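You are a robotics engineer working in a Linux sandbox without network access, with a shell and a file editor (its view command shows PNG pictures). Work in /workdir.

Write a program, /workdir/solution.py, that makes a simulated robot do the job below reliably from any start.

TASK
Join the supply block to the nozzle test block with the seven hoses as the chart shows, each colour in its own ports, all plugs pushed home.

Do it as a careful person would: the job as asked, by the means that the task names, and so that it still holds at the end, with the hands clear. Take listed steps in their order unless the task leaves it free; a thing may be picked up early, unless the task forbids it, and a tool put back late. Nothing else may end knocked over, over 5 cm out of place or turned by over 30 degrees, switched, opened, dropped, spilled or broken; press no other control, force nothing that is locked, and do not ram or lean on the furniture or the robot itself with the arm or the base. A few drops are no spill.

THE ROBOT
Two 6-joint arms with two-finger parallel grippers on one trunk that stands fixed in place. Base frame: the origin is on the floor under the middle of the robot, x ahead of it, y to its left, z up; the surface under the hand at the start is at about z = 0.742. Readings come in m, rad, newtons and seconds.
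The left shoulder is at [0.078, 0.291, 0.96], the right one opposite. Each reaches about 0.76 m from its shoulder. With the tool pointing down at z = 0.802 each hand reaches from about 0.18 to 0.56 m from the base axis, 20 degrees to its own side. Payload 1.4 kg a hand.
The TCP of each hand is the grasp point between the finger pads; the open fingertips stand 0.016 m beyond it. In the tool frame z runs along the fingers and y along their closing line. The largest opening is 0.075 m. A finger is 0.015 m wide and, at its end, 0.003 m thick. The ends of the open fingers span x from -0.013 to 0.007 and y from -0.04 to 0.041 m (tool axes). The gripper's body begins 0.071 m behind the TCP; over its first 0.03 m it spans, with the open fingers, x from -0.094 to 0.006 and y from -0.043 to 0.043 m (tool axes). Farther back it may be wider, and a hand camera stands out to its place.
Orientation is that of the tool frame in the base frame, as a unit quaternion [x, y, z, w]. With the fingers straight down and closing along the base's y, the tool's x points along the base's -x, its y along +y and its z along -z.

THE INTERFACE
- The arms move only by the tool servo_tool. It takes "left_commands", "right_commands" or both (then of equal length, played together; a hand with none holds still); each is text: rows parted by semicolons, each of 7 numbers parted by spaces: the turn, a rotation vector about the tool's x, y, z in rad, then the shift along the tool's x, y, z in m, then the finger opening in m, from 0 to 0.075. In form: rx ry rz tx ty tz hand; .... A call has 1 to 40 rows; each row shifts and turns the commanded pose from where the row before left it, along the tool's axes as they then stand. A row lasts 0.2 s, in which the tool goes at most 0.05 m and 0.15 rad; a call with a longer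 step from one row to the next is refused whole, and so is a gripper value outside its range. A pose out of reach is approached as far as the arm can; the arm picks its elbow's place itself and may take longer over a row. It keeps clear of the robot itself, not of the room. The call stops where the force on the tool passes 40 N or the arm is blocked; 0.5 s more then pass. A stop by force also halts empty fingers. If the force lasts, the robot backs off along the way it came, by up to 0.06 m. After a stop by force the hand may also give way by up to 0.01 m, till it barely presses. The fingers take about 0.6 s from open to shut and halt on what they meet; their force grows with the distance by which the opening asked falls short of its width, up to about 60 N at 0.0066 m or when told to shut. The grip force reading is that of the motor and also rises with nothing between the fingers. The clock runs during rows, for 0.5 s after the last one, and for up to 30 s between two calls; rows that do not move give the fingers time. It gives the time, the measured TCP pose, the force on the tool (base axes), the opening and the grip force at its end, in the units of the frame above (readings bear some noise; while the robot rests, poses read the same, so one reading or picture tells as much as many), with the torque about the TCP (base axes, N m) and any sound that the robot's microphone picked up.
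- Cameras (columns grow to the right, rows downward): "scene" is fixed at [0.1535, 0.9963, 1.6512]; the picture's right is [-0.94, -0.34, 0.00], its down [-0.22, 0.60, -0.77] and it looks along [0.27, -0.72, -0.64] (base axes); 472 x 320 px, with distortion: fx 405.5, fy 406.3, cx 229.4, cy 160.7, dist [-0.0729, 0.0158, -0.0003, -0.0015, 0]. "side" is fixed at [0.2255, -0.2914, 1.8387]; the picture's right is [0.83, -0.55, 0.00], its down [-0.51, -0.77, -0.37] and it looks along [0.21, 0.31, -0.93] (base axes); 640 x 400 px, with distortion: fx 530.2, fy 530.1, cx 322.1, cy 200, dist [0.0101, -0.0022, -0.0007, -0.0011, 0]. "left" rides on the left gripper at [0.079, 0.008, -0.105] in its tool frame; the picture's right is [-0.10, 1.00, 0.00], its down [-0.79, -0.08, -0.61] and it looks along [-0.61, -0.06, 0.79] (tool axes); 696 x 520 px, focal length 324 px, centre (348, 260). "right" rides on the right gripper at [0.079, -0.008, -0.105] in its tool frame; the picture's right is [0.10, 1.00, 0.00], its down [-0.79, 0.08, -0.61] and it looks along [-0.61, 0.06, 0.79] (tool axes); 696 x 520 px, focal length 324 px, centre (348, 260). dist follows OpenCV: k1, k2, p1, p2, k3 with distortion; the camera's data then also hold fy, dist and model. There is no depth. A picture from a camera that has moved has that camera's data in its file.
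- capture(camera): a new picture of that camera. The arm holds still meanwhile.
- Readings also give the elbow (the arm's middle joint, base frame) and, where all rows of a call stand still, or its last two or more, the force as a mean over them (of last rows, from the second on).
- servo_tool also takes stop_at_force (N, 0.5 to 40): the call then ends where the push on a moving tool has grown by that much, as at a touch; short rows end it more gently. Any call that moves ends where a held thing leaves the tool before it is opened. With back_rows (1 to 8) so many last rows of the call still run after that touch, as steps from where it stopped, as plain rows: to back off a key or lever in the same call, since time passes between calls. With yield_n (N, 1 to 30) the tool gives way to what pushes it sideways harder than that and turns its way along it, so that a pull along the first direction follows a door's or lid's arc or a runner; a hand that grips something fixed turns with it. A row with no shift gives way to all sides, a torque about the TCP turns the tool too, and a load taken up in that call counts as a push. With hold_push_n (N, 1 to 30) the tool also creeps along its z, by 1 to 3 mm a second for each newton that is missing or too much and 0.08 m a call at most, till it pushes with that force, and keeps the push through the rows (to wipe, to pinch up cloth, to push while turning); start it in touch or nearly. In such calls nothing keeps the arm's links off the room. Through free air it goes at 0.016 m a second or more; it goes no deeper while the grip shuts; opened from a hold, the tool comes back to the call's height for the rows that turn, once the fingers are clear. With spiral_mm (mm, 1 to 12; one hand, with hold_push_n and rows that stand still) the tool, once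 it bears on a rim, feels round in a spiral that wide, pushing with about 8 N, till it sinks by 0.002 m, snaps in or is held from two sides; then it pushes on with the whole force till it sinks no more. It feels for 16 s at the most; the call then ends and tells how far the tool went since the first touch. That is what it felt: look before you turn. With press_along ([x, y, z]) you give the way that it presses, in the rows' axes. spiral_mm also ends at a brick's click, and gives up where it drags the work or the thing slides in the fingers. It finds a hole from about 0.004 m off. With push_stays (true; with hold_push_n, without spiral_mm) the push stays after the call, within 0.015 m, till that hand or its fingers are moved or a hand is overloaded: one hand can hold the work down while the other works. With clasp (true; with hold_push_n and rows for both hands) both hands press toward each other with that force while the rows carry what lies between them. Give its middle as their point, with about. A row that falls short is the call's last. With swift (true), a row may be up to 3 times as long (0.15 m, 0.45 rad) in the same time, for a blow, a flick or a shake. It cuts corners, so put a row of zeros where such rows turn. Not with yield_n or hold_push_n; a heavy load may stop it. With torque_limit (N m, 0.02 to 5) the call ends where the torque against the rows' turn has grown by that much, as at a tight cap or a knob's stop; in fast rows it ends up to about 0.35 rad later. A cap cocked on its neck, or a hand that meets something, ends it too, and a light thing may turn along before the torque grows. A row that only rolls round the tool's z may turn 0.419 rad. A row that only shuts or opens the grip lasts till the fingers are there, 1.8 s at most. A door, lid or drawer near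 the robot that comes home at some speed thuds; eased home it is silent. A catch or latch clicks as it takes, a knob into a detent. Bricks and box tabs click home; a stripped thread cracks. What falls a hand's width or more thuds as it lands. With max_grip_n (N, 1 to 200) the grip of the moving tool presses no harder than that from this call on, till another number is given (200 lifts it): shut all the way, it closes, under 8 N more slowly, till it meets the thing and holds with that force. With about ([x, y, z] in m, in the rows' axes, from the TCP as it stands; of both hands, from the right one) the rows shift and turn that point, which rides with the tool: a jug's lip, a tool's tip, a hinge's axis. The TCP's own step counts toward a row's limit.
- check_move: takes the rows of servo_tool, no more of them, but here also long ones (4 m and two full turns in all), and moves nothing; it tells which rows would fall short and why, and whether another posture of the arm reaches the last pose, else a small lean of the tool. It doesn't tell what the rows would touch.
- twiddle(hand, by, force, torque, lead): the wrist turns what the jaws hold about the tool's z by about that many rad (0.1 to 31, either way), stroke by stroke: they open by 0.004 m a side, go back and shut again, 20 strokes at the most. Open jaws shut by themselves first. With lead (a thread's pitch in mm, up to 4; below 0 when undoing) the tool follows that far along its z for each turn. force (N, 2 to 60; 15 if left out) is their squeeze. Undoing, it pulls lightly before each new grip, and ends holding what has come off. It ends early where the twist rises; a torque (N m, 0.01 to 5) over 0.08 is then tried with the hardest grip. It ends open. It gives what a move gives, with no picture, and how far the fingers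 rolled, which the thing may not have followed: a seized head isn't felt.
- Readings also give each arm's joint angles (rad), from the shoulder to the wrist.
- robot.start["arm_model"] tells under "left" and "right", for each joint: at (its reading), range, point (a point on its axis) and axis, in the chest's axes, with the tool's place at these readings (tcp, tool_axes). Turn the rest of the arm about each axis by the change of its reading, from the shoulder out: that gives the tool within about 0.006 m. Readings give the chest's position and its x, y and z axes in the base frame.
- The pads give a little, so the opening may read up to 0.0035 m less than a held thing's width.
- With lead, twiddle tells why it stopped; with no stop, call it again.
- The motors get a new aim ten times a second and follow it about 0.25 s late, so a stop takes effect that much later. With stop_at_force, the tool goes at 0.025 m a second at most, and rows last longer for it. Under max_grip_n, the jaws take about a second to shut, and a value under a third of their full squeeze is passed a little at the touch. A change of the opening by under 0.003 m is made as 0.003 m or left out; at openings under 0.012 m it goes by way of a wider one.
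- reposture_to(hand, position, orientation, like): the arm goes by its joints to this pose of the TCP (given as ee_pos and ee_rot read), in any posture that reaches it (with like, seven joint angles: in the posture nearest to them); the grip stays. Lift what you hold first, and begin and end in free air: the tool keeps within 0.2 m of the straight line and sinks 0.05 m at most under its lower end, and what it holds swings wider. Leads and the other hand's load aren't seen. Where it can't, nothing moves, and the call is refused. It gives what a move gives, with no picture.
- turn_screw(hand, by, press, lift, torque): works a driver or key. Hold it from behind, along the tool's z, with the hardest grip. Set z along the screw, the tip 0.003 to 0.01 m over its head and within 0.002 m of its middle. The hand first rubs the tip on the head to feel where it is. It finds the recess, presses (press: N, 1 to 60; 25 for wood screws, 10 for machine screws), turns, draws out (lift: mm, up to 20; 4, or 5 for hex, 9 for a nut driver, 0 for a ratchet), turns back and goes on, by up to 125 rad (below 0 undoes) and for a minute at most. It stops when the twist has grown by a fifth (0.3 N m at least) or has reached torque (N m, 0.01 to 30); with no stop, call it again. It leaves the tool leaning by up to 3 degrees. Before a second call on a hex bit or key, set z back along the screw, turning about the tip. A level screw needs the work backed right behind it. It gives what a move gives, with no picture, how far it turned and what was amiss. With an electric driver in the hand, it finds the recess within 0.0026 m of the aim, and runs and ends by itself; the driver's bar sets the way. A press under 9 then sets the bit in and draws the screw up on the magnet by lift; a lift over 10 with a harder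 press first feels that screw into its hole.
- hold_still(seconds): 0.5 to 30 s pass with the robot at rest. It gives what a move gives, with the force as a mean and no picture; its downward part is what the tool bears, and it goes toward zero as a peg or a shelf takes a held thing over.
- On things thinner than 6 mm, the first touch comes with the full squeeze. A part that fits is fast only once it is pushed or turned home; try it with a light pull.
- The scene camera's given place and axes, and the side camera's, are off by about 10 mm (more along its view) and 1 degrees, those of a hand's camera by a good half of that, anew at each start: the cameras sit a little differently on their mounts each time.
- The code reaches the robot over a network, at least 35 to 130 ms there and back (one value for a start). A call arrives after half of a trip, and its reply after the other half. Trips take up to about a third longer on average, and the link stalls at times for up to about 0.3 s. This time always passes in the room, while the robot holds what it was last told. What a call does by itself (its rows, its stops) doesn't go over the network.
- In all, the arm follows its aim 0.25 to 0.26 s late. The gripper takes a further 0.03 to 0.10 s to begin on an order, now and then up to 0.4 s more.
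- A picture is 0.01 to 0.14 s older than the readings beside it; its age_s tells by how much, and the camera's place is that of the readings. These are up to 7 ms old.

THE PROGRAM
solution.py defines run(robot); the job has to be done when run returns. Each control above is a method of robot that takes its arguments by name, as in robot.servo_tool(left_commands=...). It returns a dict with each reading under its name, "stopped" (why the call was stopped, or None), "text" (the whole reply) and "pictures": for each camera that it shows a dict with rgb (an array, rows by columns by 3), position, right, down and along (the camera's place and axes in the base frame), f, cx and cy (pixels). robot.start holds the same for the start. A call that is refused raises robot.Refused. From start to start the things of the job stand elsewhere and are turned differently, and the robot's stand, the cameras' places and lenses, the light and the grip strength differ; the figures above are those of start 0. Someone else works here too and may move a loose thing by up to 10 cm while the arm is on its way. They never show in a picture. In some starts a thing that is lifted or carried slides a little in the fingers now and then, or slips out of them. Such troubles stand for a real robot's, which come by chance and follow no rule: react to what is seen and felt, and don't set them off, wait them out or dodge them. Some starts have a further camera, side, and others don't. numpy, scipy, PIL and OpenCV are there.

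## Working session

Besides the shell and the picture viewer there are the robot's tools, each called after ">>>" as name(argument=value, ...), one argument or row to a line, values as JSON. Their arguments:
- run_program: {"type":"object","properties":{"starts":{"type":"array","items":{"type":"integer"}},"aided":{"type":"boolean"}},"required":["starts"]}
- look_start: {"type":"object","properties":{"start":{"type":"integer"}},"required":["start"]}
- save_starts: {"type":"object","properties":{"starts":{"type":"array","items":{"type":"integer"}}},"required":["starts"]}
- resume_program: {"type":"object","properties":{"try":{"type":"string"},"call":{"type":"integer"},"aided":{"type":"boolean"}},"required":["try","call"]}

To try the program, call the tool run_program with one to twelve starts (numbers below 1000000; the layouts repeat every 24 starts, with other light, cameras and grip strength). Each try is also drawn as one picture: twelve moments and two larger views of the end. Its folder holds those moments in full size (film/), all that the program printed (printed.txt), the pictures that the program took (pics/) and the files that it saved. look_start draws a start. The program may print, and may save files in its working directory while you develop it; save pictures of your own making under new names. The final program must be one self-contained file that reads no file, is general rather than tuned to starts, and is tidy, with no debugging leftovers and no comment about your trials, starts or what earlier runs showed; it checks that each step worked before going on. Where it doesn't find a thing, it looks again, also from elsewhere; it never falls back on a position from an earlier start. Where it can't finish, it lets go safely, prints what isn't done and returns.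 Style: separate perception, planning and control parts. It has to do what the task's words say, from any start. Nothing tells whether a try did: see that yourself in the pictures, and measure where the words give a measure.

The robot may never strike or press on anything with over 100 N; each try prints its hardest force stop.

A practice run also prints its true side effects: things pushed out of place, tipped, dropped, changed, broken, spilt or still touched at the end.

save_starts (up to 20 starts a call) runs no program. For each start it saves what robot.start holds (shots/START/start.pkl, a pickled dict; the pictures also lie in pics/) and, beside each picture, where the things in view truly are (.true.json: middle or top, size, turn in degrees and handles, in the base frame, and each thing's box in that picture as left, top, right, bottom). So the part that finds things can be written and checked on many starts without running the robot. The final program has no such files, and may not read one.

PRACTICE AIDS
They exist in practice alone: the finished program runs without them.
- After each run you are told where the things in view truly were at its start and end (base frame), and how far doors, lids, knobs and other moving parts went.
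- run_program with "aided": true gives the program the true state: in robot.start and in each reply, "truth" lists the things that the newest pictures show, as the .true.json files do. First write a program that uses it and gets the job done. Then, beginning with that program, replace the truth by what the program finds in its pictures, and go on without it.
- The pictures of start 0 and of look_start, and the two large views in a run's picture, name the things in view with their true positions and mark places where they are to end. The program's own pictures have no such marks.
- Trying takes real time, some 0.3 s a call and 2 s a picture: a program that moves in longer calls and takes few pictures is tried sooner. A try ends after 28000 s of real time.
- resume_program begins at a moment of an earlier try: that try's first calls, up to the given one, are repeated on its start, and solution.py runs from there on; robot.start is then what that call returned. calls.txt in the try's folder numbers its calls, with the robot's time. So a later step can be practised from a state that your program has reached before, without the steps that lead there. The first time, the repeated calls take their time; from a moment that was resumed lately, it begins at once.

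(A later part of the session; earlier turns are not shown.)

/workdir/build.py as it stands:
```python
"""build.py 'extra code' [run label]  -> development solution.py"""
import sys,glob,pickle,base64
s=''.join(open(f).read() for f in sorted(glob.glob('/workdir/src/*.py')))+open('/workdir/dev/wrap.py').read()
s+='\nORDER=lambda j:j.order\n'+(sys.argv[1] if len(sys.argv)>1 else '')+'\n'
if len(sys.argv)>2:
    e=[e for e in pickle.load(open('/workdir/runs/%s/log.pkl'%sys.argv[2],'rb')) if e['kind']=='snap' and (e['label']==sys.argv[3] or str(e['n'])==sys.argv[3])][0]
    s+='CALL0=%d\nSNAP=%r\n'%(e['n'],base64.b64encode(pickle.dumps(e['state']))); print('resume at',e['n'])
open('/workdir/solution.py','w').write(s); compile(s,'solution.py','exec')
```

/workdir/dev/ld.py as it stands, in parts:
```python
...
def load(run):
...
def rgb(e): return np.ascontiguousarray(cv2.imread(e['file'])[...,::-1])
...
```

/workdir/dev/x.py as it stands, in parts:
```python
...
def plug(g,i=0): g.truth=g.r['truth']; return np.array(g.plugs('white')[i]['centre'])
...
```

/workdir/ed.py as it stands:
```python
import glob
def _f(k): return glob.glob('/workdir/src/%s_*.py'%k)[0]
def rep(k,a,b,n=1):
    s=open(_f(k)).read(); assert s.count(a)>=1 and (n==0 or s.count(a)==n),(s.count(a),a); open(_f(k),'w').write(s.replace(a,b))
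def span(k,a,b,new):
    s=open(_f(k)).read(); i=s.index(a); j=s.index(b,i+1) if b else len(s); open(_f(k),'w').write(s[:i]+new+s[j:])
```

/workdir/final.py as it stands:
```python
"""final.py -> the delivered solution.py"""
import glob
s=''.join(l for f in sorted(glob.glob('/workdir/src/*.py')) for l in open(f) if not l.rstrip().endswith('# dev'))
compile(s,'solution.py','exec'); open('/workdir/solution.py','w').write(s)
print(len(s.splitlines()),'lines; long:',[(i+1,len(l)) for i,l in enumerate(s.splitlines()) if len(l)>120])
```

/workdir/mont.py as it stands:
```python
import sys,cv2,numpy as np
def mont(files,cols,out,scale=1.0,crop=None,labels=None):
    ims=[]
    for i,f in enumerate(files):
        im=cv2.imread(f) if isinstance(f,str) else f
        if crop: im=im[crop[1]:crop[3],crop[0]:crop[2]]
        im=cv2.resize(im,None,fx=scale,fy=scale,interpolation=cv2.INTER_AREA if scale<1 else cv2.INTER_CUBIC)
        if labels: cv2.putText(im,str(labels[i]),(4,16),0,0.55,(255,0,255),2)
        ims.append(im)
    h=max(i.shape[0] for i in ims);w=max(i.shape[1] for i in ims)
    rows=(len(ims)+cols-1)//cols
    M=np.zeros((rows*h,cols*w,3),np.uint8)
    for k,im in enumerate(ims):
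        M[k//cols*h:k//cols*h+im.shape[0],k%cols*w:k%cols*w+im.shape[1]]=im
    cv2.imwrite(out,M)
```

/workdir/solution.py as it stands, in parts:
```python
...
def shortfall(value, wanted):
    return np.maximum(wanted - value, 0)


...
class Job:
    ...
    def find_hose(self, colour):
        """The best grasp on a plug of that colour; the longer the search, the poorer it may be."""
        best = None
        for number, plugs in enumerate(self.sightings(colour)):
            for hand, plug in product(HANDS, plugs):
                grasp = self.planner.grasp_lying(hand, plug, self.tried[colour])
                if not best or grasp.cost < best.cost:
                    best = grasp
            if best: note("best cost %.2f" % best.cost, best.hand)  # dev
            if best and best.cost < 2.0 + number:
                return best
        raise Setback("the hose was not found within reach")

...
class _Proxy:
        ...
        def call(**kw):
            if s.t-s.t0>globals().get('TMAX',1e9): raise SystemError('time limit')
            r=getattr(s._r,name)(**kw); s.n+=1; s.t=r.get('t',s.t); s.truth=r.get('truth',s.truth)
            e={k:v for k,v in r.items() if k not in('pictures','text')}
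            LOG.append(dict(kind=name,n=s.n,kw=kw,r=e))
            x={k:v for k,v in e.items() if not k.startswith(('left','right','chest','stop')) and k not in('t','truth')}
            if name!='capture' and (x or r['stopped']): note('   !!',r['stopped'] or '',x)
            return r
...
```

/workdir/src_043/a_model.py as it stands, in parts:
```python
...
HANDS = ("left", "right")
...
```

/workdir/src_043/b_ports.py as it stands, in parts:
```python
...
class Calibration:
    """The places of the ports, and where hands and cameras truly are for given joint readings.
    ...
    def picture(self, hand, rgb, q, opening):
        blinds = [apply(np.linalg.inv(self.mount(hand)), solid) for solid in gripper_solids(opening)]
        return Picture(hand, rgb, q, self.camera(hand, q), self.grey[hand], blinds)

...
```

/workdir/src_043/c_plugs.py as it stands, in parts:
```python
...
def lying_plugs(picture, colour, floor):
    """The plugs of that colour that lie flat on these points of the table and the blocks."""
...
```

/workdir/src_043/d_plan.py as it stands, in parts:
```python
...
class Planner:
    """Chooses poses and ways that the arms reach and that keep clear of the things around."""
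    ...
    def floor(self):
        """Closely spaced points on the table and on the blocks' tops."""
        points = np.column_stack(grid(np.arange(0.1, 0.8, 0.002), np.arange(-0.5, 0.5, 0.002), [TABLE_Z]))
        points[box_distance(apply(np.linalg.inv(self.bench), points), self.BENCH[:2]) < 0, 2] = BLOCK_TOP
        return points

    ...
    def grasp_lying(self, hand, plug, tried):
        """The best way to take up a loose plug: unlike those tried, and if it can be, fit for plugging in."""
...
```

```bash
cd /workdir && grep -E "lying|fallen|best|close|\] pick" runs/044_start2416/out.txt | cut -c1-88 | head -34
```

```text
[60 t79] lying yellow 0.68 [0.304 0.144 0.744] T[305 146 747] tilt 90 d[-1.5 -1.6 -2.9]
[60 t79] lying yellow 0.65 [0.601 0.149 0.747] T[602 149 747] tilt 90 d[-1.1  0.2  0.5]
[60 t79] best cost 0.07 left
[62 t89] close yellow 0.76 T[305 146 747] tilt 90 d[-2.6 -0.5 -3.8]
[64 t94] pick left angle 57 open 0.028 cost 0.18 [ 0.1  1.1 16.7] roll -0.00
[104 t167] lying white 0.74 [0.357 0.182 0.747] T[358 180 747] tilt 90 d[-0.8  1.6  0.1]
[104 t167] lying white 0.65 [0.656 0.183 0.747] T[655 181 747] tilt 90 d[0.8 2.3 0.4]
[104 t167] best cost 1.02 left
[106 t178] close white 0.65 T[358 180 747] tilt 90 d[-2.3  1.1  0.4]
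[108 t184] pick left angle 80 open 0.028 cost 1.02 [ 3.4 -0.6  9.9] roll -0.00
```

```bash
cd /workdir && diff -rq src src_043; export OMP_NUM_THREADS=1; python3 - <<'E'
import re,glob,numpy as np
T=[];F=[]
for f in glob.glob('runs/03[3-6]*/out.txt')+glob.glob('runs/04*/out.txt'):
    for m in re.finditer(r'(lying|fallen) (\w+) (\S+) \[(.*?)\] T.* d\[(.*)\]',open(f).read()):
        p=np.array(m[4].split(),float); d=np.linalg.norm(np.array(m[5].split(),float))
        if p[0]<.62 and abs(p[1])<.4: (T if d<25 else F).append((float(m[3]),m[1],m[2]))
b=[0,.5,.53,.56,.59,.62,.65,1]
for k in('lying','fallen'):
    print(k,b,'true',np.histogram([t[0]+1e-6 for t in T if t[1]==k],b)[0],'false',np.histogram([t[0]+1e-6 for t in F if t[1]==k],b)[0])
E
cd dev && timeout 400 python3 - <<'E'
from ld import *
import re
note=lambda*a:0
L=pickle.load(open('/workdir/runs/044_start2416/log.pkl','rb')); cal=Calibration.__new__(Calibration); cal.__dict__.update([e for e in L if e['kind']=='snap'][0]['state']['cal'])
e=[e for e in L if e['kind']=='capture' and e['n']==104][0]; pl=Planner(cal,e['seated'])
d='/workdir/runs/043_start2416'
C=[l.split() for l in open(d+'/calls.txt') if l[0].isdigit()]; s=''.join(c[3][0] for c in C)
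fs=sorted(glob.glob(d+'/pics/*.png'),key=lambda f:int(os.path.basename(f).split('_')[0]))[-s.count('c'):]
for k in [m.start()+1 for m in re.finditer('(?=hcscsss+h)',s)]:
    p=cal.picture('left',rgb({'file':fs[s[:k].count('c')]}),e['q'],.075)
    print(k+1,[('%.2f'%g.score,g.centre.round(2).tolist(),'%.2f'%min(pl.grasp_lying(h,g,[]).cost for h in HANDS)) for g in lying_plugs(p,'white',pl.floor()) if g.centre[0]<.62])
E
```

```text
lying [0, 0.5, 0.53, 0.56, 0.59, 0.62, 0.65, 1] true [  0   5  24  45  79 113 263] false [0 5 3 0 0 0 0]
fallen [0, 0.5, 0.53, 0.56, 0.59, 0.62, 0.65, 1] true [ 0  0  0  7  0  0 15] false [0 0 0 0 0 0 0]
104 [('0.74', [0.36, 0.18, 0.75], '1.02'), ('0.52', [0.42, -0.19, 0.78], '0.07'), ('0.51', [0.35, -0.18, 0.78], '0.07')]
111 [('0.74', [0.36, 0.17, 0.75], '1.02'), ('0.51', [0.45, -0.19, 0.78], '0.07'), ('0.51', [0.52, -0.19, 0.78], '0.44')]
118 [('0.73', [0.35, 0.18, 0.75], '1.02'), ('0.53', [0.41, -0.2, 0.78], '0.07'), ('0.50', [0.34, -0.19, 0.78], '0.07')]
125 [('0.73', [0.35, 0.17, 0.74], '1.02'), ('0.55', [0.45, -0.19, 0.78], '0.07')]
134 [('0.72', [0.35, 0.18, 0.74], '1.02'), ('0.52', [0.41, -0.19, 0.78], '0.07')]
```

```bash
cd /workdir && python3 - <<'E'
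from ed import *
rep('f','''                grasp = self.planner.grasp_lying(hand, plug, self.tried[colour])
''','''                grasp = self.planner.grasp_lying(hand, plug, self.tried[colour])
                grasp.cost += 25 * shortfall(plug.score, 0.6)  # a poor likeness may be mere lettering
''')
E
python3 final.py && diff v/solution_043.py solution.py; md5sum solution.py
```

```text
1735 lines; long: []
1396a1397
>                 grasp.cost += 25 * shortfall(plug.score, 0.6)  # a poor likeness may be mere lettering
3f4222fdfb01bc1e3cee8d9f181693bb  solution.py
```

>>> run_program(
  starts=[2400,2401,2402,2403,2404,2405,2406,2407,2408,2409,2410,2411],
)

```text
start 2400: the program ran to its end; ended at 873 s after 454 calls; force stops 1, the hardest at 40 N; side effects: none; picture: runs/045_start2400/film.png
truly, at the start (base frame, m): white hose middle [0.526, 0.238, 0.745]; white hose plug middle [0.38, 0.252, 0.747], turned 88.0 degrees; white hose plug middle [0.676, 0.235, 0.747], turned 87.0 degrees; yellow hose middle [0.452, 0.251, 0.744]; yellow hose plug middle [0.304, 0.249, 0.747], turned 91.0 degrees; yellow hose plug middle [0.6, 0.254, 0.747], turned 91.0 degrees; orange hose middle [0.542, 0.156, 0.744]; orange hose plug middle [0.394, 0.166, 0.747], turned 86.0 degrees; orange hose plug middle [0.69, 0.145, 0.747], turned 86.0 degrees; black hose middle [0.452, 0.142, 0.744]; black hose plug middle [0.305, 0.131, 0.747], turned 91.0 degrees; black hose plug middle [0.601, 0.136, 0.747], turned 91.0 degrees; blue hose middle [0.545, -0.198, 0.744]; blue hose plug middle [0.396, -0.199, 0.747], turned 90.0 degrees; blue hose plug middle [0.693, -0.198, 0.747], turned 90.0 degrees; red hose middle [0.479, -0.177, 0.747]
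truly, at the end (base frame, m): white hose middle [0.556, -0.009, 0.862]; white hose plug middle [0.568, 0.057, 0.787], turned 177.0 degrees; white hose plug middle [0.532, -0.067, 0.787], turned -156.0 degrees; yellow hose middle [0.555, -0.015, 0.86]; yellow hose plug middle [0.532, 0.057, 0.787], turned 8.0 degrees; yellow hose plug middle [0.568, -0.067, 0.787], turned -9.0 degrees; orange hose middle [0.479, -0.004, 0.862]; orange hose plug middle [0.496, 0.057, 0.787], turned 3.0 degrees; orange hose plug middle [0.46, -0.067, 0.787], turned -26.0 degrees; black hose middle [0.488, -0.003, 0.863]; black hose plug middle [0.46, 0.057, 0.787], turned 2.0 degrees; black hose plug middle [0.496, -0.067, 0.787], turned -25.0 degrees; blue hose middle [0.408, -0.005, 0.862]; blue hose plug middle [0.388, -0.067, 0.787], turned 172.0 degrees; blue hose plug middle [0.424, 0.057, 0.787], turned 173.0 degrees; red hose middle [0.372, -0.007, 0.863]
Setback: stopped in row 4 (right hand): the held thing left the tool; the commanded pose is now the measured one.
All seven hoses are connected.

start 2401: the program ran to its end; ended at 755 s after 403 calls; force stops 1, the hardest at 40 N; side effects: none; picture: runs/045_start2401/film.png
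truly, at the start (base frame, m): white hose middle [0.446, 0.278, 0.744]; white hose plug middle [0.298, 0.281, 0.747], turned 89.0 degrees; white hose plug middle [0.594, 0.276, 0.747], turned 89.0 degrees; yellow hose middle [0.516, 0.25, 0.744]; yellow hose plug middle [0.369, 0.239, 0.747], turned 96.0 degrees; yellow hose plug middle [0.664, 0.271, 0.747], turned 96.0 degrees; orange hose middle [0.483, 0.193, 0.744]; orange hose plug middle [0.335, 0.184, 0.747], turned 93.0 degrees; orange hose plug middle [0.631, 0.202, 0.747], turned 93.0 degrees; black hose middle [0.562, 0.176, 0.749]; black hose plug middle [0.416, 0.148, 0.747], turned 101.0 degrees; black hose plug middle [0.707, 0.205, 0.747], turned 101.0 degrees; blue hose middle [0.542, -0.198, 0.749]; blue hose plug middle [0.394, -0.174, 0.747], turned 74.0 degrees; blue hose plug middle [0.686, -0.229, 0.747], turned 85.0 degrees; red hose middle [0.467, -0.204, 0.744]
truly, at the end (base frame, m): white hose middle [0.547, -0.006, 0.863]; white hose plug middle [0.568, 0.057, 0.787], turned -1.0 degrees; white hose plug middle [0.532, -0.066, 0.787], turned -21.0 degrees; yellow hose middle [0.549, -0.011, 0.861]; yellow hose plug middle [0.532, 0.057, 0.787], turned 2.0 degrees; yellow hose plug middle [0.568, -0.067, 0.787], turned -27.0 degrees; orange hose middle [0.477, -0.008, 0.862]; orange hose plug middle [0.496, 0.057, 0.787], turned 2.0 degrees; orange hose plug middle [0.46, -0.067, 0.787], turned -21.0 degrees; black hose middle [0.478, -0.015, 0.861]; black hose plug middle [0.46, 0.057, 0.787], turned 16.0 degrees; black hose plug middle [0.496, -0.067, 0.787], turned -27.0 degrees; blue hose middle [0.398, 0.007, 0.86]; blue hose plug middle [0.388, -0.067, 0.787], turned 153.0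 degrees; blue hose plug middle [0.424, 0.057, 0.787], turned -170.0 degrees; red hose middle [0.37, -0.001, 0.862]
All seven hoses are connected.

start 2402: the program ran to its end; ended at 839 s after 419 calls; force stops 1, the hardest at 40 N; side effects: none; picture: runs/045_start2402/film.png
truly, at the start (base frame, m): white hose middle [0.428, 0.101, 0.747]; white hose plug middle [0.281, 0.121, 0.747], turned -102.0 degrees; white hose plug middle [0.576, 0.101, 0.747], turned -86.0 degrees; yellow hose middle [0.347, 0.101, 0.751]; yellow hose plug middle [0.199, 0.103, 0.747], turned 89.0 degrees; yellow hose plug middle [0.496, 0.115, 0.748], turned 112.0 degrees; orange hose middle [0.349, 0.057, 0.744]; orange hose plug middle [0.202, 0.074, 0.747], turned 84.0 degrees; orange hose plug middle [0.496, 0.041, 0.747], turned 84.0 degrees; black hose middle [0.361, -0.007, 0.744]; black hose plug middle [0.213, -0.018, 0.747], turned 94.0 degrees; black hose plug middle [0.508, 0.005, 0.747], turned 94.0 degrees; blue hose middle [0.349, -0.176, 0.744]; blue hose plug middle [0.201, -0.196, 0.747], turned 101.0 degrees; blue hose plug middle [0.497, -0.163, 0.747], turned 95.0 degrees; red hose middle [0.375, -0.341, 0.744]
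truly, at the end (base frame, m): white hose middle [0.454, -0.161, 0.861]; white hose plug middle [0.468, -0.093, 0.787], turned -163.0 degrees; white hose plug middle [0.432, -0.217, 0.787], turned 163.0 degrees; yellow hose middle [0.442, -0.15, 0.862]; yellow hose plug middle [0.432, -0.093, 0.787], turned -73.0 degrees; yellow hose plug middle [0.468, -0.217, 0.787], turned 50.0 degrees; orange hose middle [0.376, -0.159, 0.862]; orange hose plug middle [0.396, -0.093, 0.787], turned -5.0 degrees; orange hose plug middle [0.36, -0.217, 0.787], turned -35.0 degrees; black hose middle [0.377, -0.161, 0.86]; black hose plug middle [0.36, -0.093, 0.787], turned 8.0 degrees; black hose plug middle [0.396, -0.217, 0.787], turned -22.0 degrees; blue hose middle [0.306, -0.168, 0.858]; blue hose plug middle [0.324, -0.093, 0.787], turned 160.0 degrees; blue hose plug middle [0.288, -0.217, 0.787], turned -99.0 degrees; red hose middle [0.272, -0.151, 0.862]
All seven hoses are connected.

start 2403: the program ran to its end; ended at 825 s after 431 calls; force stops 0; side effects: none; picture: runs/045_start2403/film.png
truly, at the start (base frame, m): white hose middle [0.452, 0.277, 0.744]; white hose plug middle [0.304, 0.272, 0.747], turned 92.0 degrees; white hose plug middle [0.6, 0.283, 0.747], turned 92.0 degrees; yellow hose middle [0.562, 0.245, 0.744]; yellow hose plug middle [0.414, 0.234, 0.747], turned 94.0 degrees; yellow hose plug middle [0.709, 0.255, 0.747], turned 94.0 degrees; orange hose middle [0.52, 0.176, 0.744]; orange hose plug middle [0.372, 0.179, 0.747], turned 89.0 degrees; orange hose plug middle [0.668, 0.172, 0.747], turned 89.0 degrees; black hose middle [0.475, 0.137, 0.744]; black hose plug middle [0.326, 0.133, 0.747], turned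 90.0 degrees; black hose plug middle [0.623, 0.132, 0.747], turned 90.0 degrees; blue hose middle [0.442, -0.147, 0.744]; blue hose plug middle [0.295, -0.136, 0.747], turned 86.0 degrees; blue hose plug middle [0.592, -0.15, 0.747], turned 87.0 degrees; red hose middle [0.481, -0.197, 0.744]
truly, at the end (base frame, m): white hose middle [0.549, -0.006, 0.862]; white hose plug middle [0.568, 0.058, 0.787], turned 4.0 degrees; white hose plug middle [0.532, -0.067, 0.787], turned -8.0 degrees; yellow hose middle [0.554, -0.008, 0.861]; yellow hose plug middle [0.532, 0.057, 0.787], turned 13.0 degrees; yellow hose plug middle [0.568, -0.067, 0.787], turned -29.0 degrees; orange hose middle [0.477, -0.004, 0.863]; orange hose plug middle [0.496, 0.057, 0.787], turned 9.0 degrees; orange hose plug middle [0.46, -0.066, 0.787], turned -24.0 degrees; black hose middle [0.483, -0.007, 0.862]; black hose plug middle [0.46, 0.057, 0.787], turned 22.0 degrees; black hose plug middle [0.496, -0.067, 0.787], turned -29.0 degrees; blue hose middle [0.41, -0.013, 0.861]; blue hose plug middle [0.388, -0.067, 0.787], turned 158.0 degrees; blue hose plug middle [0.424, 0.057, 0.787], turned -157.0 degrees; red hose middle [0.37, -0.002, 0.862]
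All seven hoses are connected.

start 2404: the program ran to its end; ended at 873 s after 443 calls; force stops 2, the hardest at 40 N; side effects: none; picture: runs/045_start2404/film.png
truly, at the start (base frame, m): white hose middle [0.531, 0.272, 0.744]; white hose plug middle [0.383, 0.279, 0.747], turned 87.0 degrees; white hose plug middle [0.679, 0.266, 0.747], turned 87.0 degrees; yellow hose middle [0.411, 0.18, 0.748]; yellow hose plug middle [0.287, 0.097, 0.747], turned -58.0 degrees; yellow hose plug middle [0.528, 0.271, 0.752], turned -51.0 degrees; orange hose middle [0.496, 0.2, 0.744]; orange hose plug middle [0.348, 0.202, 0.747], turned 88.0 degrees; orange hose plug middle [0.644, 0.205, 0.747], turned 93.0 degrees; black hose middle [0.478, 0.161, 0.745]; black hose plug middle [0.33, 0.159, 0.748], turned 90.0 degrees; black hose plug middle [0.627, 0.166, 0.747], turned 93.0 degrees; blue hose middle [0.535, -0.15, 0.744]; blue hose plug middle [0.388, -0.141, 0.747], turned 84.0 degrees; blue hose plug middle [0.684, -0.147, 0.747], turned 93.0 degrees; red hose middle [0.457, -0.184, 0.744]
truly, at the end (base frame, m): white hose middle [0.55, -0.004, 0.863]; white hose plug middle [0.568, 0.058, 0.787], turned 3.0 degrees; white hose plug middle [0.532, -0.067, 0.787], turned -25.0 degrees; yellow hose middle [0.551, -0.006, 0.863]; yellow hose plug middle [0.568, -0.067, 0.787], turned -23.0 degrees; yellow hose plug middle [0.532, 0.057, 0.787], turned 70.0 degrees; orange hose middle [0.478, -0.007, 0.863]; orange hose plug middle [0.496, 0.057, 0.787], turned 8.0 degrees; orange hose plug middle [0.46, -0.067, 0.787], turned -20.0 degrees; black hose middle [0.479, -0.007, 0.862]; black hose plug middle [0.46, 0.057,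 0.787], turned 24.0 degrees; black hose plug middle [0.496, -0.067, 0.787], turned -45.0 degrees; blue hose middle [0.408, -0.009, 0.862]; blue hose plug middle [0.388, -0.067, 0.787], turned 158.0 degrees; blue hose plug middle [0.424, 0.058, 0.787], turned -166.0 degrees; red hose middle [0.372, -0.005, 0.862]
Setback: the plug did not snap in.
All seven hoses are connected.

start 2405: the program ran to its end; ended at 803 s after 416 calls; force stops 1, the hardest at 40 N; side effects: none; picture: runs/045_start2405/film.png
truly, at the start (base frame, m): white hose middle [0.565, 0.154, 0.746]; white hose plug middle [0.417, 0.161, 0.748], turned 91.0 degrees; white hose plug middle [0.714, 0.144, 0.747], turned 87.0 degrees; yellow hose middle [0.442, 0.179, 0.744]; yellow hose plug middle [0.293, 0.179, 0.747], turned 90.0 degrees; yellow hose plug middle [0.59, 0.179, 0.747], turned 90.0 degrees; orange hose middle [0.452, 0.148, 0.745]; orange hose plug middle [0.304, 0.141, 0.747], turned 92.0 degrees; orange hose plug middle [0.6, 0.159, 0.753], turned 95.0 degrees; black hose middle [0.519, 0.098, 0.744]; black hose plug middle [0.371, 0.105, 0.747], turned 87.0 degrees; black hose plug middle [0.667, 0.091, 0.747], turned 87.0 degrees; blue hose middle [0.432, -0.188, 0.744]; blue hose plug middle [0.288, -0.172, 0.747], turned 82.0 degrees; blue hose plug middle [0.585, -0.192, 0.747], turned 84.0 degrees; red hose middle [0.498, -0.251, 0.744]
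truly, at the end (base frame, m): white hose middle [0.55, -0.054, 0.862]; white hose plug middle [0.568, 0.008, 0.787], turned -14.0 degrees; white hose plug middle [0.532, -0.117, 0.787], turned -23.0 degrees; yellow hose middle [0.556, -0.064, 0.86]; yellow hose plug middle [0.532, 0.007, 0.787], turned 22.0 degrees; yellow hose plug middle [0.568, -0.117, 0.787], turned -28.0 degrees; orange hose middle [0.479, -0.059, 0.862]; orange hose plug middle [0.496, 0.007, 0.787], turned 0.0 degrees; orange hose plug middle [0.46, -0.117, 0.787], turned -24.0 degrees; black hose middle [0.484, -0.065, 0.861]; black hose plug middle [0.46, 0.006, 0.787], turned 10.0 degrees; black hose plug middle [0.496, -0.117, 0.787], turned -27.0 degrees; blue hose middle [0.412, -0.057, 0.86]; blue hose plug middle [0.388, -0.118, 0.787], turned -164.0 degrees; blue hose plug middle [0.424, 0.007, 0.787], turned 180.0 degrees; red hose middle [0.372, -0.053, 0.862]
All seven hoses are connected.

start 2406: the program ran to its end; ended at 785 s after 413 calls; force stops 2, the hardest at 40 N; side effects: none; picture: runs/045_start2406/film.png
truly, at the start (base frame, m): white hose middle [0.479, 0.296, 0.751]; white hose plug middle [0.334, 0.325, 0.747], turned 78.0 degrees; white hose plug middle [0.624, 0.266, 0.747], turned 78.0 degrees; yellow hose middle [0.401, 0.287, 0.744]; yellow hose plug middle [0.253, 0.283, 0.747], turned 92.0 degrees; yellow hose plug middle [0.549, 0.292, 0.747], turned 92.0 degrees; orange hose middle [0.506, 0.188, 0.746]; orange hose plug middle [0.367, 0.238, 0.747], turned 75.0 degrees; orange hose plug middle [0.65, 0.148, 0.747], turned 71.0 degrees; black hose middle [0.415, 0.202, 0.744]; black hose plug middle [0.267, 0.206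, 0.747], turned 88.0 degrees; black hose plug middle [0.564, 0.197, 0.747], turned 88.0 degrees; blue hose middle [0.486, -0.116, 0.744]; blue hose plug middle [0.338, -0.114, 0.747], turned 89.0 degrees; blue hose plug middle [0.634, -0.118, 0.747], turned 89.0 degrees; red hose middle [0.5, -0.169, 0.744]
truly, at the end (base frame, m): white hose middle [0.497, 0.036, 0.861]; white hose plug middle [0.518, 0.107, 0.787], turned 27.0 degrees; white hose plug middle [0.482, -0.017, 0.787], turned -27.0 degrees; yellow hose middle [0.507, 0.036, 0.861]; yellow hose plug middle [0.482, 0.107, 0.787], turned 17.0 degrees; yellow hose plug middle [0.518, -0.017, 0.787], turned -3.0 degrees; orange hose middle [0.419, 0.048, 0.863]; orange hose plug middle [0.446, 0.107, 0.787], turned -14.0 degrees; orange hose plug middle [0.41, -0.017, 0.787], turned -18.0 degrees; black hose middle [0.434, 0.037, 0.861]; black hose plug middle [0.41, 0.106, 0.787], turned 6.0 degrees; black hose plug middle [0.446, -0.017, 0.787], turned -8.0 degrees; blue hose middle [0.358, 0.049, 0.862]; blue hose plug middle [0.338, -0.017, 0.787], turned -179.0 degrees; blue hose plug middle [0.374, 0.107, 0.787], turned 160.0 degrees; red hose middle [0.321, 0.045, 0.863]
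Setback: stopped in row 4 (right hand): the held thing left the tool; the commanded pose is now the measured one.
All seven hoses are connected.

start 2407: the program ran to its end; ended at 1700 s after 879 calls; force stops 2, the hardest at 40 N; side effects: none; picture: runs/045_start2407/film.png
truly, at the start (base frame, m): white hose middle [0.483, 0.147, 0.744]; white hose plug middle [0.335, 0.157, 0.747], turned 86.0 degrees; white hose plug middle [0.631, 0.136, 0.747], turned 86.0 degrees; yellow hose middle [0.483, 0.074, 0.744]; yellow hose plug middle [0.34, 0.116, 0.747], turned 74.0 degrees; yellow hose plug middle [0.625, 0.032, 0.747], turned 73.0 degrees; orange hose middle [0.398, 0.122, 0.744]; orange hose plug middle [0.254, 0.157, 0.747], turned 77.0 degrees; orange hose plug middle [0.542, 0.088, 0.747], turned 77.0 degrees; black hose middle [0.386, 0.043, 0.744]; black hose plug middle [0.239, 0.057, 0.747], turned 85.0 degrees; black hose plug middle [0.534, 0.03, 0.747], turned 85.0 degrees; blue hose middle [0.478, -0.264, 0.744]; blue hose plug middle [0.33, -0.251, 0.747], turned 85.0 degrees; blue hose plug middle [0.625, -0.278, 0.747], turned 85.0 degrees; red hose middle [0.413, -0.308, 0.744]
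truly, at the end (base frame, m): white hose middle [0.499, -0.108, 0.862]; white hose plug middle [0.518, -0.043, 0.787], turned 0.0 degrees; white hose plug middle [0.482, -0.167, 0.787], turned -14.0 degrees; yellow hose middle [0.511, -0.112, 0.86]; yellow hose plug middle [0.482, -0.043, 0.787], turned 54.0 degrees; yellow hose plug middle [0.518, -0.167, 0.787], turned -27.0 degrees; orange hose middle [0.282, 0.185, 0.759]; orange hose plug middle [0.236, 0.165, 0.763], turned 41.0 degrees; orange hose plug middle [0.378, 0.226, 0.749], turned 148.0 degrees; black hose middle [0.432, -0.108, 0.862]; black hose plug middle [0.411, -0.043, 0.787], turned -19.0 degrees; black hose plug middle [0.446, -0.167, 0.787], turned 9.0 degrees; blue hose middle [0.359, -0.104, 0.863]; blue hose plug middle [0.338, -0.167, 0.787], turned 139.0 degrees; blue hose plug middle [0.375, -0.043, 0.787], turned 156.0 degrees; red hose middle [0.321, -0.102, 0.862]
Setback: the plug did not snap in.
Setback: the hanging plug kept moving away.
Setback: the hanging plug was lost from sight.
Setback: the hanging plug was lost from sight.
Setback: the hanging plug was lost from sight.
Setback: the hanging plug was lost from sight.
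Setback: the hanging plug kept moving away.
Setback: the hanging plug was lost from sight.
Setback: the hanging plug was lost from sight.
Setback: the hanging plug was lost from sight.
Setback: the hanging plug was lost from sight.
Setback: the hanging plug was lost from sight.
Setback: the hanging plug was lost from sight.
Setback: the hanging plug kept moving away.
Setback: the hanging plug was lost from sight.
Setback: the hanging plug was lost from sight.
Setback: the hanging plug was lost from sight.
Setback: the arm fell short of its way.
Setback: the arm fell short of its way.
Setback: the arm fell short of its way.
Setback: the arm fell short of its way.
Setback: the arm fell short of its way.
Setback: the arm fell short of its way.
Setback: the arm fell short of its way.
Setback: the arm fell short of its way.
Not done: the orange hose is not known to be home in port P3.
Not done: the orange hose is not known to be home in port N4.

start 2408: the program ran to its end; ended at 779 s after 399 calls; force stops 0; side effects: none; picture: runs/045_start2408/film.png
truly, at the start (base frame, m): white hose middle [0.545, 0.275, 0.746]; white hose plug middle [0.401, 0.313, 0.748], turned 76.0 degrees; white hose plug middle [0.689, 0.239, 0.747], turned 77.0 degrees; yellow hose middle [0.455, 0.295, 0.744]; yellow hose plug middle [0.307, 0.299, 0.747], turned 88.0 degrees; yellow hose plug middle [0.604, 0.291, 0.747], turned 88.0 degrees; orange hose middle [0.467, 0.255, 0.744]; orange hose plug middle [0.319, 0.265, 0.747], turned 86.0 degrees; orange hose plug middle [0.615, 0.245, 0.747], turned 86.0 degrees; black hose middle [0.445, 0.21, 0.744]; black hose plug middle [0.297, 0.22, 0.747], turned 86.0 degrees; black hose plug middle [0.593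, 0.201, 0.747], turned 86.0 degrees; blue hose middle [0.466, -0.095, 0.744]; blue hose plug middle [0.319, -0.088, 0.747], turned 90.0 degrees; blue hose plug middle [0.615, -0.094, 0.747], turned 89.0 degrees; red hose middle [0.514, -0.192, 0.747]
truly, at the end (base frame, m): white hose middle [0.551, 0.041, 0.862]; white hose plug middle [0.568, 0.107, 0.787], turned 161.0 degrees; white hose plug middle [0.532, -0.016, 0.787], turned -134.0 degrees; yellow hose middle [0.548, 0.039, 0.86]; yellow hose plug middle [0.532, 0.107, 0.787], turned 10.0 degrees; yellow hose plug middle [0.568, -0.017, 0.787], turned -6.0 degrees; orange hose middle [0.477, 0.044, 0.863]; orange hose plug middle [0.496, 0.107, 0.787], turned 10.0 degrees; orange hose plug middle [0.46, -0.016, 0.787], turned -10.0 degrees; black hose middle [0.477, 0.042, 0.861]; black hose plug middle [0.46, 0.108, 0.787], turned -2.0 degrees; black hose plug middle [0.496, -0.017, 0.787], turned 7.0 degrees; blue hose middle [0.402, 0.04, 0.862]; blue hose plug middle [0.424, 0.107, 0.787], turned 139.0 degrees; blue hose plug middle [0.388, -0.017, 0.787], turned 170.0 degrees; red hose middle [0.371, 0.044, 0.863]
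All seven hoses are connected.

start 2409: the program ran to its end; ended at 830 s after 429 calls; force stops 1, the hardest at 40 N; side effects: none; picture: runs/045_start2409/film.png
truly, at the start (base frame, m): white hose middle [0.526, 0.23, 0.744]; white hose plug middle [0.378, 0.227, 0.747], turned 91.0 degrees; white hose plug middle [0.674, 0.233, 0.747], turned 91.0 degrees; yellow hose middle [0.44, 0.195, 0.744]; yellow hose plug middle [0.292, 0.191, 0.747], turned 92.0 degrees; yellow hose plug middle [0.588, 0.2, 0.747], turned 92.0 degrees; orange hose middle [0.447, 0.161, 0.744]; orange hose plug middle [0.299, 0.16, 0.747], turned 90.0 degrees; orange hose plug middle [0.595, 0.162, 0.747], turned 90.0 degrees; black hose middle [0.498, 0.105, 0.744]; black hose plug middle [0.351, 0.119, 0.747], turned 84.0 degrees; black hose plug middle [0.646, 0.091, 0.747], turned 84.0 degrees; blue hose middle [0.468, -0.209, 0.744]; blue hose plug middle [0.32, -0.213, 0.747], turned 91.0 degrees; blue hose plug middle [0.616, -0.206, 0.747], turned 91.0 degrees; red hose middle [0.476, -0.257, 0.744]
truly, at the end (base frame, m): white hose middle [0.55, -0.057, 0.862]; white hose plug middle [0.568, 0.007, 0.787], turned 7.0 degrees; white hose plug middle [0.532, -0.117, 0.787], turned -24.0 degrees; yellow hose middle [0.555, -0.063, 0.861]; yellow hose plug middle [0.532, 0.007, 0.787], turned 5.0 degrees; yellow hose plug middle [0.568, -0.117, 0.787], turned -10.0 degrees; orange hose middle [0.477, -0.057, 0.863]; orange hose plug middle [0.496, 0.007, 0.787], turned 8.0 degrees; orange hose plug middle [0.46, -0.117, 0.787], turned -9.0 degrees; black hose middle [0.48, -0.056, 0.861]; black hose plug middle [0.46, 0.008, 0.787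], turned 10.0 degrees; black hose plug middle [0.496, -0.117, 0.787], turned -22.0 degrees; blue hose middle [0.409, -0.051, 0.862]; blue hose plug middle [0.388, -0.117, 0.787], turned 180.0 degrees; blue hose plug middle [0.424, 0.007, 0.787], turned 160.0 degrees; red hose middle [0.371, -0.052, 0.862]
Setback: stopped in row 4 (right hand): the held thing left the tool; the commanded pose is now the measured one.
All seven hoses are connected.

start 2410: the program ran to its end; ended at 714 s after 374 calls; force stops 0; side effects: none; picture: runs/045_start2410/film.png
truly, at the start (base frame, m): white hose middle [0.403, 0.277, 0.744]; white hose plug middle [0.255, 0.273, 0.747], turned 92.0 degrees; white hose plug middle [0.551, 0.281, 0.747], turned 92.0 degrees; yellow hose middle [0.424, 0.237, 0.744]; yellow hose plug middle [0.275, 0.232, 0.747], turned 92.0 degrees; yellow hose plug middle [0.572, 0.241, 0.747], turned 92.0 degrees; orange hose middle [0.416, 0.19, 0.744]; orange hose plug middle [0.268, 0.196, 0.747], turned 88.0 degrees; orange hose plug middle [0.564, 0.184, 0.747], turned 88.0 degrees; black hose middle [0.429, 0.147, 0.744]; black hose plug middle [0.28, 0.14, 0.747], turned 92.0 degrees; black hose plug middle [0.577, 0.153, 0.747], turned 92.0 degrees; blue hose middle [0.385, -0.176, 0.744]; blue hose plug middle [0.237, -0.174, 0.747], turned 89.0 degrees; blue hose plug middle [0.533, -0.178, 0.747], turned 89.0 degrees; red hose middle [0.412, -0.209, 0.744]
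truly, at the end (base frame, m): white hose middle [0.501, -0.009, 0.862]; white hose plug middle [0.518, 0.057, 0.787], turned 5.0 degrees; white hose plug middle [0.482, -0.067, 0.787], turned -22.0 degrees; yellow hose middle [0.505, -0.015, 0.861]; yellow hose plug middle [0.482, 0.056, 0.787], turned 1.0 degrees; yellow hose plug middle [0.518, -0.067, 0.787], turned -15.0 degrees; orange hose middle [0.428, -0.007, 0.862]; orange hose plug middle [0.446, 0.057, 0.787], turned 2.0 degrees; orange hose plug middle [0.41, -0.066, 0.787], turned -7.0 degrees; black hose middle [0.435, -0.015, 0.861]; black hose plug middle [0.41, 0.056, 0.787], turned 31.0 degrees; black hose plug middle [0.446, -0.067, 0.787], turned -27.0 degrees; blue hose middle [0.358, 0.001, 0.862]; blue hose plug middle [0.338, -0.067, 0.787], turned -172.0 degrees; blue hose plug middle [0.374, 0.057, 0.787], turned 144.0 degrees; red hose middle [0.321, -0.002, 0.862]
All seven hoses are connected.

start 2411: the program ran to its end; ended at 748 s after 390 calls; force stops 0; side effects: none; picture: runs/045_start2411/film.png
truly, at the start (base frame, m): white hose middle [0.362, 0.335, 0.744]; white hose plug middle [0.214, 0.335, 0.747], turned 90.0 degrees; white hose plug middle [0.51, 0.335, 0.747], turned 90.0 degrees; yellow hose middle [0.491, 0.297, 0.744]; yellow hose plug middle [0.344, 0.282, 0.747], turned 95.0 degrees; yellow hose plug middle [0.639, 0.311, 0.747], turned 95.0 degrees; orange hose middle [0.362, 0.253, 0.744]; orange hose plug middle [0.214, 0.266, 0.747], turned 85.0 degrees; orange hose plug middle [0.509, 0.239, 0.747], turned 85.0 degrees; black hose middle [0.386, 0.207, 0.744]; black hose plug middle [0.237, 0.211, 0.747], turned 89.0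 degrees; black hose plug middle [0.534, 0.204, 0.747], turned 89.0 degrees; blue hose middle [0.368, -0.105, 0.744]; blue hose plug middle [0.22, -0.114, 0.747], turned 93.0 degrees; blue hose plug middle [0.516, -0.097, 0.747], turned 93.0 degrees; red hose middle [0.435, -0.176, 0.744]
truly, at the end (base frame, m): white hose middle [0.451, 0.042, 0.862]; white hose plug middle [0.468, 0.107, 0.787], turned 1.0 degrees; white hose plug middle [0.432, -0.016, 0.787], turned -21.0 degrees; yellow hose middle [0.455, 0.035, 0.86]; yellow hose plug middle [0.432, 0.106, 0.787], turned 7.0 degrees; yellow hose plug middle [0.468, -0.017, 0.787], turned -7.0 degrees; orange hose middle [0.379, 0.042, 0.862]; orange hose plug middle [0.396, 0.108, 0.787], turned 3.0 degrees; orange hose plug middle [0.36, -0.017, 0.787], turned -20.0 degrees; black hose middle [0.385, 0.036, 0.861]; black hose plug middle [0.36, 0.106, 0.788], turned 2.0 degrees; black hose plug middle [0.396, -0.017, 0.787], turned -16.0 degrees; blue hose middle [0.308, 0.05, 0.862]; blue hose plug middle [0.288, -0.017, 0.787], turned -171.0 degrees; blue hose plug middle [0.324, 0.107, 0.787], turned 160.0 degrees; red hose middle [0.269, 0.051, 0.863]
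All seven hoses are connected.
```

```bash
cd /workdir && cp solution.py v/solution_045.py && rm -rf src_045 && cp -r src src_045 && export OMP_NUM_THREADS=1 && awk '{printf "%s", substr($4,1,1)} NR%100==0{print " " NR}' runs/045_start2407/calls.txt | head -5; cat > dev/cv.py <<'E'
"""cv.py run cols scale call... : the pictures of these capture calls (or of the next capture)"""
from ld import *
d='/workdir/runs/'+sys.argv[1]; ims=[];lab=[]
C=[l.split() for l in open(d+'/calls.txt') if l[0].isdigit()]; s=''.join(c[3][0] for c in C)
fs=sorted(glob.glob(d+'/pics/*.png'),key=lambda f:int(os.path.basename(f).split('_')[0]))[-s.count('c'):]
for n in sys.argv[4:]:
    k=s.index('c',int(n)-1); f=fs[s[:k].count('c')]; ims.append(cv2.imread(f)[::-1,::-1].copy()); lab.append(C[k][0]+' '+f.split('_')[-1][0])
mont(ims,int(sys.argv[2]),'/workdir/v/c.png',float(sys.argv[3]),labels=lab)
E
python3 - <<'E'
import re
C=[l.split() for l in open('/workdir/runs/045_start2407/calls.txt') if l[0].isdigit()]; s=''.join(c[3][0] for c in C)
print('hanging looks',[m.start()+2 for m in re.finditer('hcc',s)][:24]); print('picks',[m.start()+6 for m in re.finditer('scsssc(?!c)',s)])
E
```

```text
shshcshcshcshcshcshcshcshcshshcshcshcshcshcshcshcshcshshcshcscssscssshccscsscssccssccsssccssssccssss 100
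ssshccscsscssccssccssssssccssccssssshcscssscssshccscsscssccssccssssssccssccssssshcscssscssshccscsscs 200
sccssccssssssccssccssssshcshcscssscssshccscscscscscscssshccscscscssshccscssshccscscscscscssssssssssh 300
cscssscssshccscssshccscscscscscscssshccscscscssshccscsssssssssshcscssscssshccscsscssccssccssssssccss 400
ccssssshcscssscssshccscsscssccssccssssssccssccsssccsssccsssccssssshcscssscssshccscscsscssccssccsssss 500
hanging looks [71, 105, 149, 193, 240, 258, 270, 278, 312, 320, 338, 350, 376, 420, 479, 514, 518, 533, 547, 555, 571, 597, 609, 627]
picks [66, 144, 188, 235, 307, 371, 415, 474, 528, 604, 767, 813]
```

```bash
cd /workdir/dev && export OMP_NUM_THREADS=1 && python3 cv.py 045_start2407 3 0.6 226 231 235 240 241 245 253 303 312
```

```text
(no output)
```

View /workdir/v/c.png

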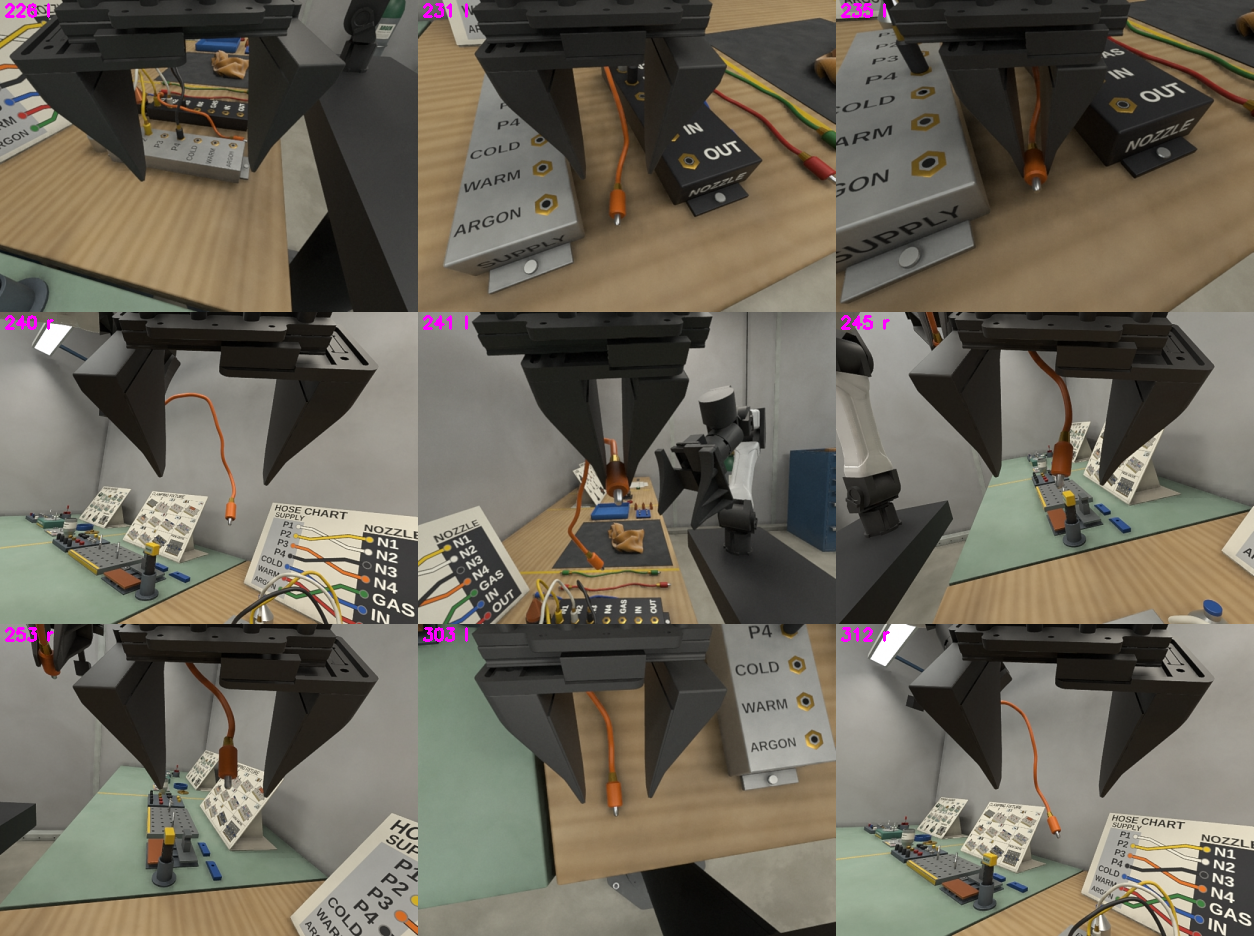

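```bash
cd /workdir/dev && export OMP_NUM_THREADS=1 && python3 cv.py 045_start2407 4 0.46 60 71 105 138 261 265 273 315 533 609 761 809
```

```text
(no output)
```

View /workdir/v/c.png

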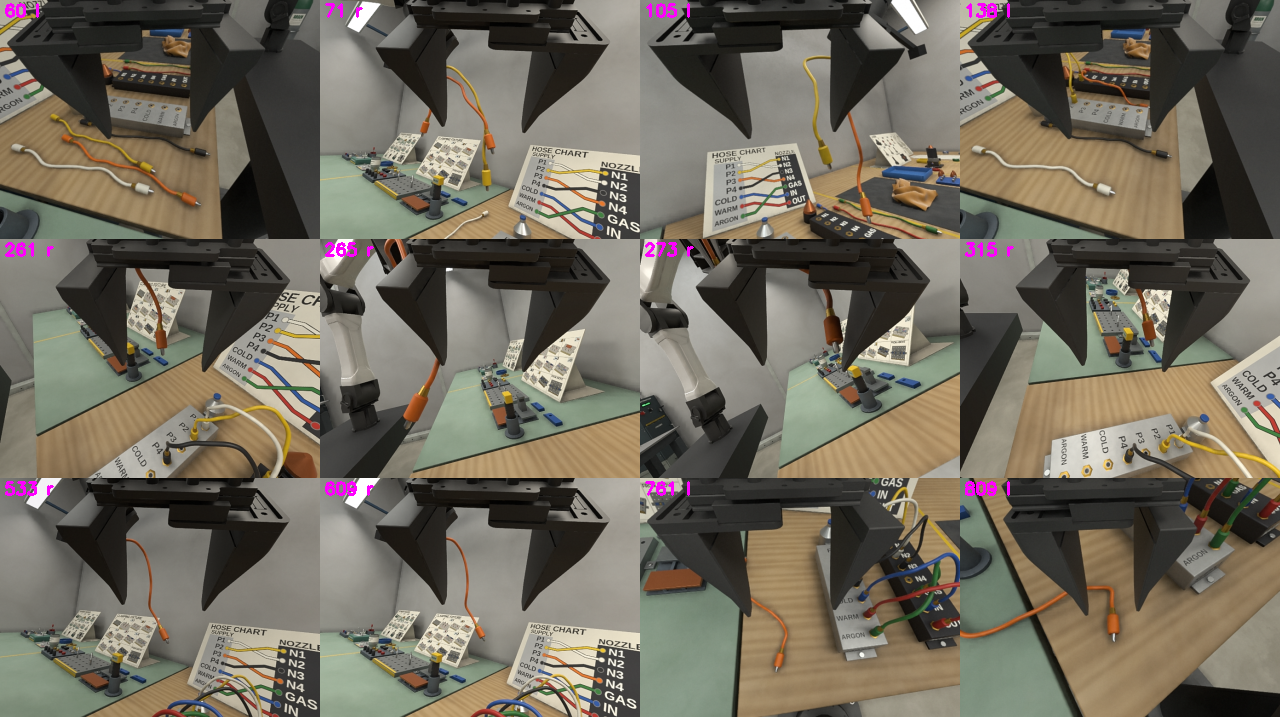

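```bash
cd /workdir/dev && export OMP_NUM_THREADS=1 && python3 cv.py 045_start2407 3 0.62 62 66 72 75 81 85; cd ..; python3 build.py 'TMAX=330
ORDER=lambda j:["yellow","orange"]'
```

```text
(no output)
```

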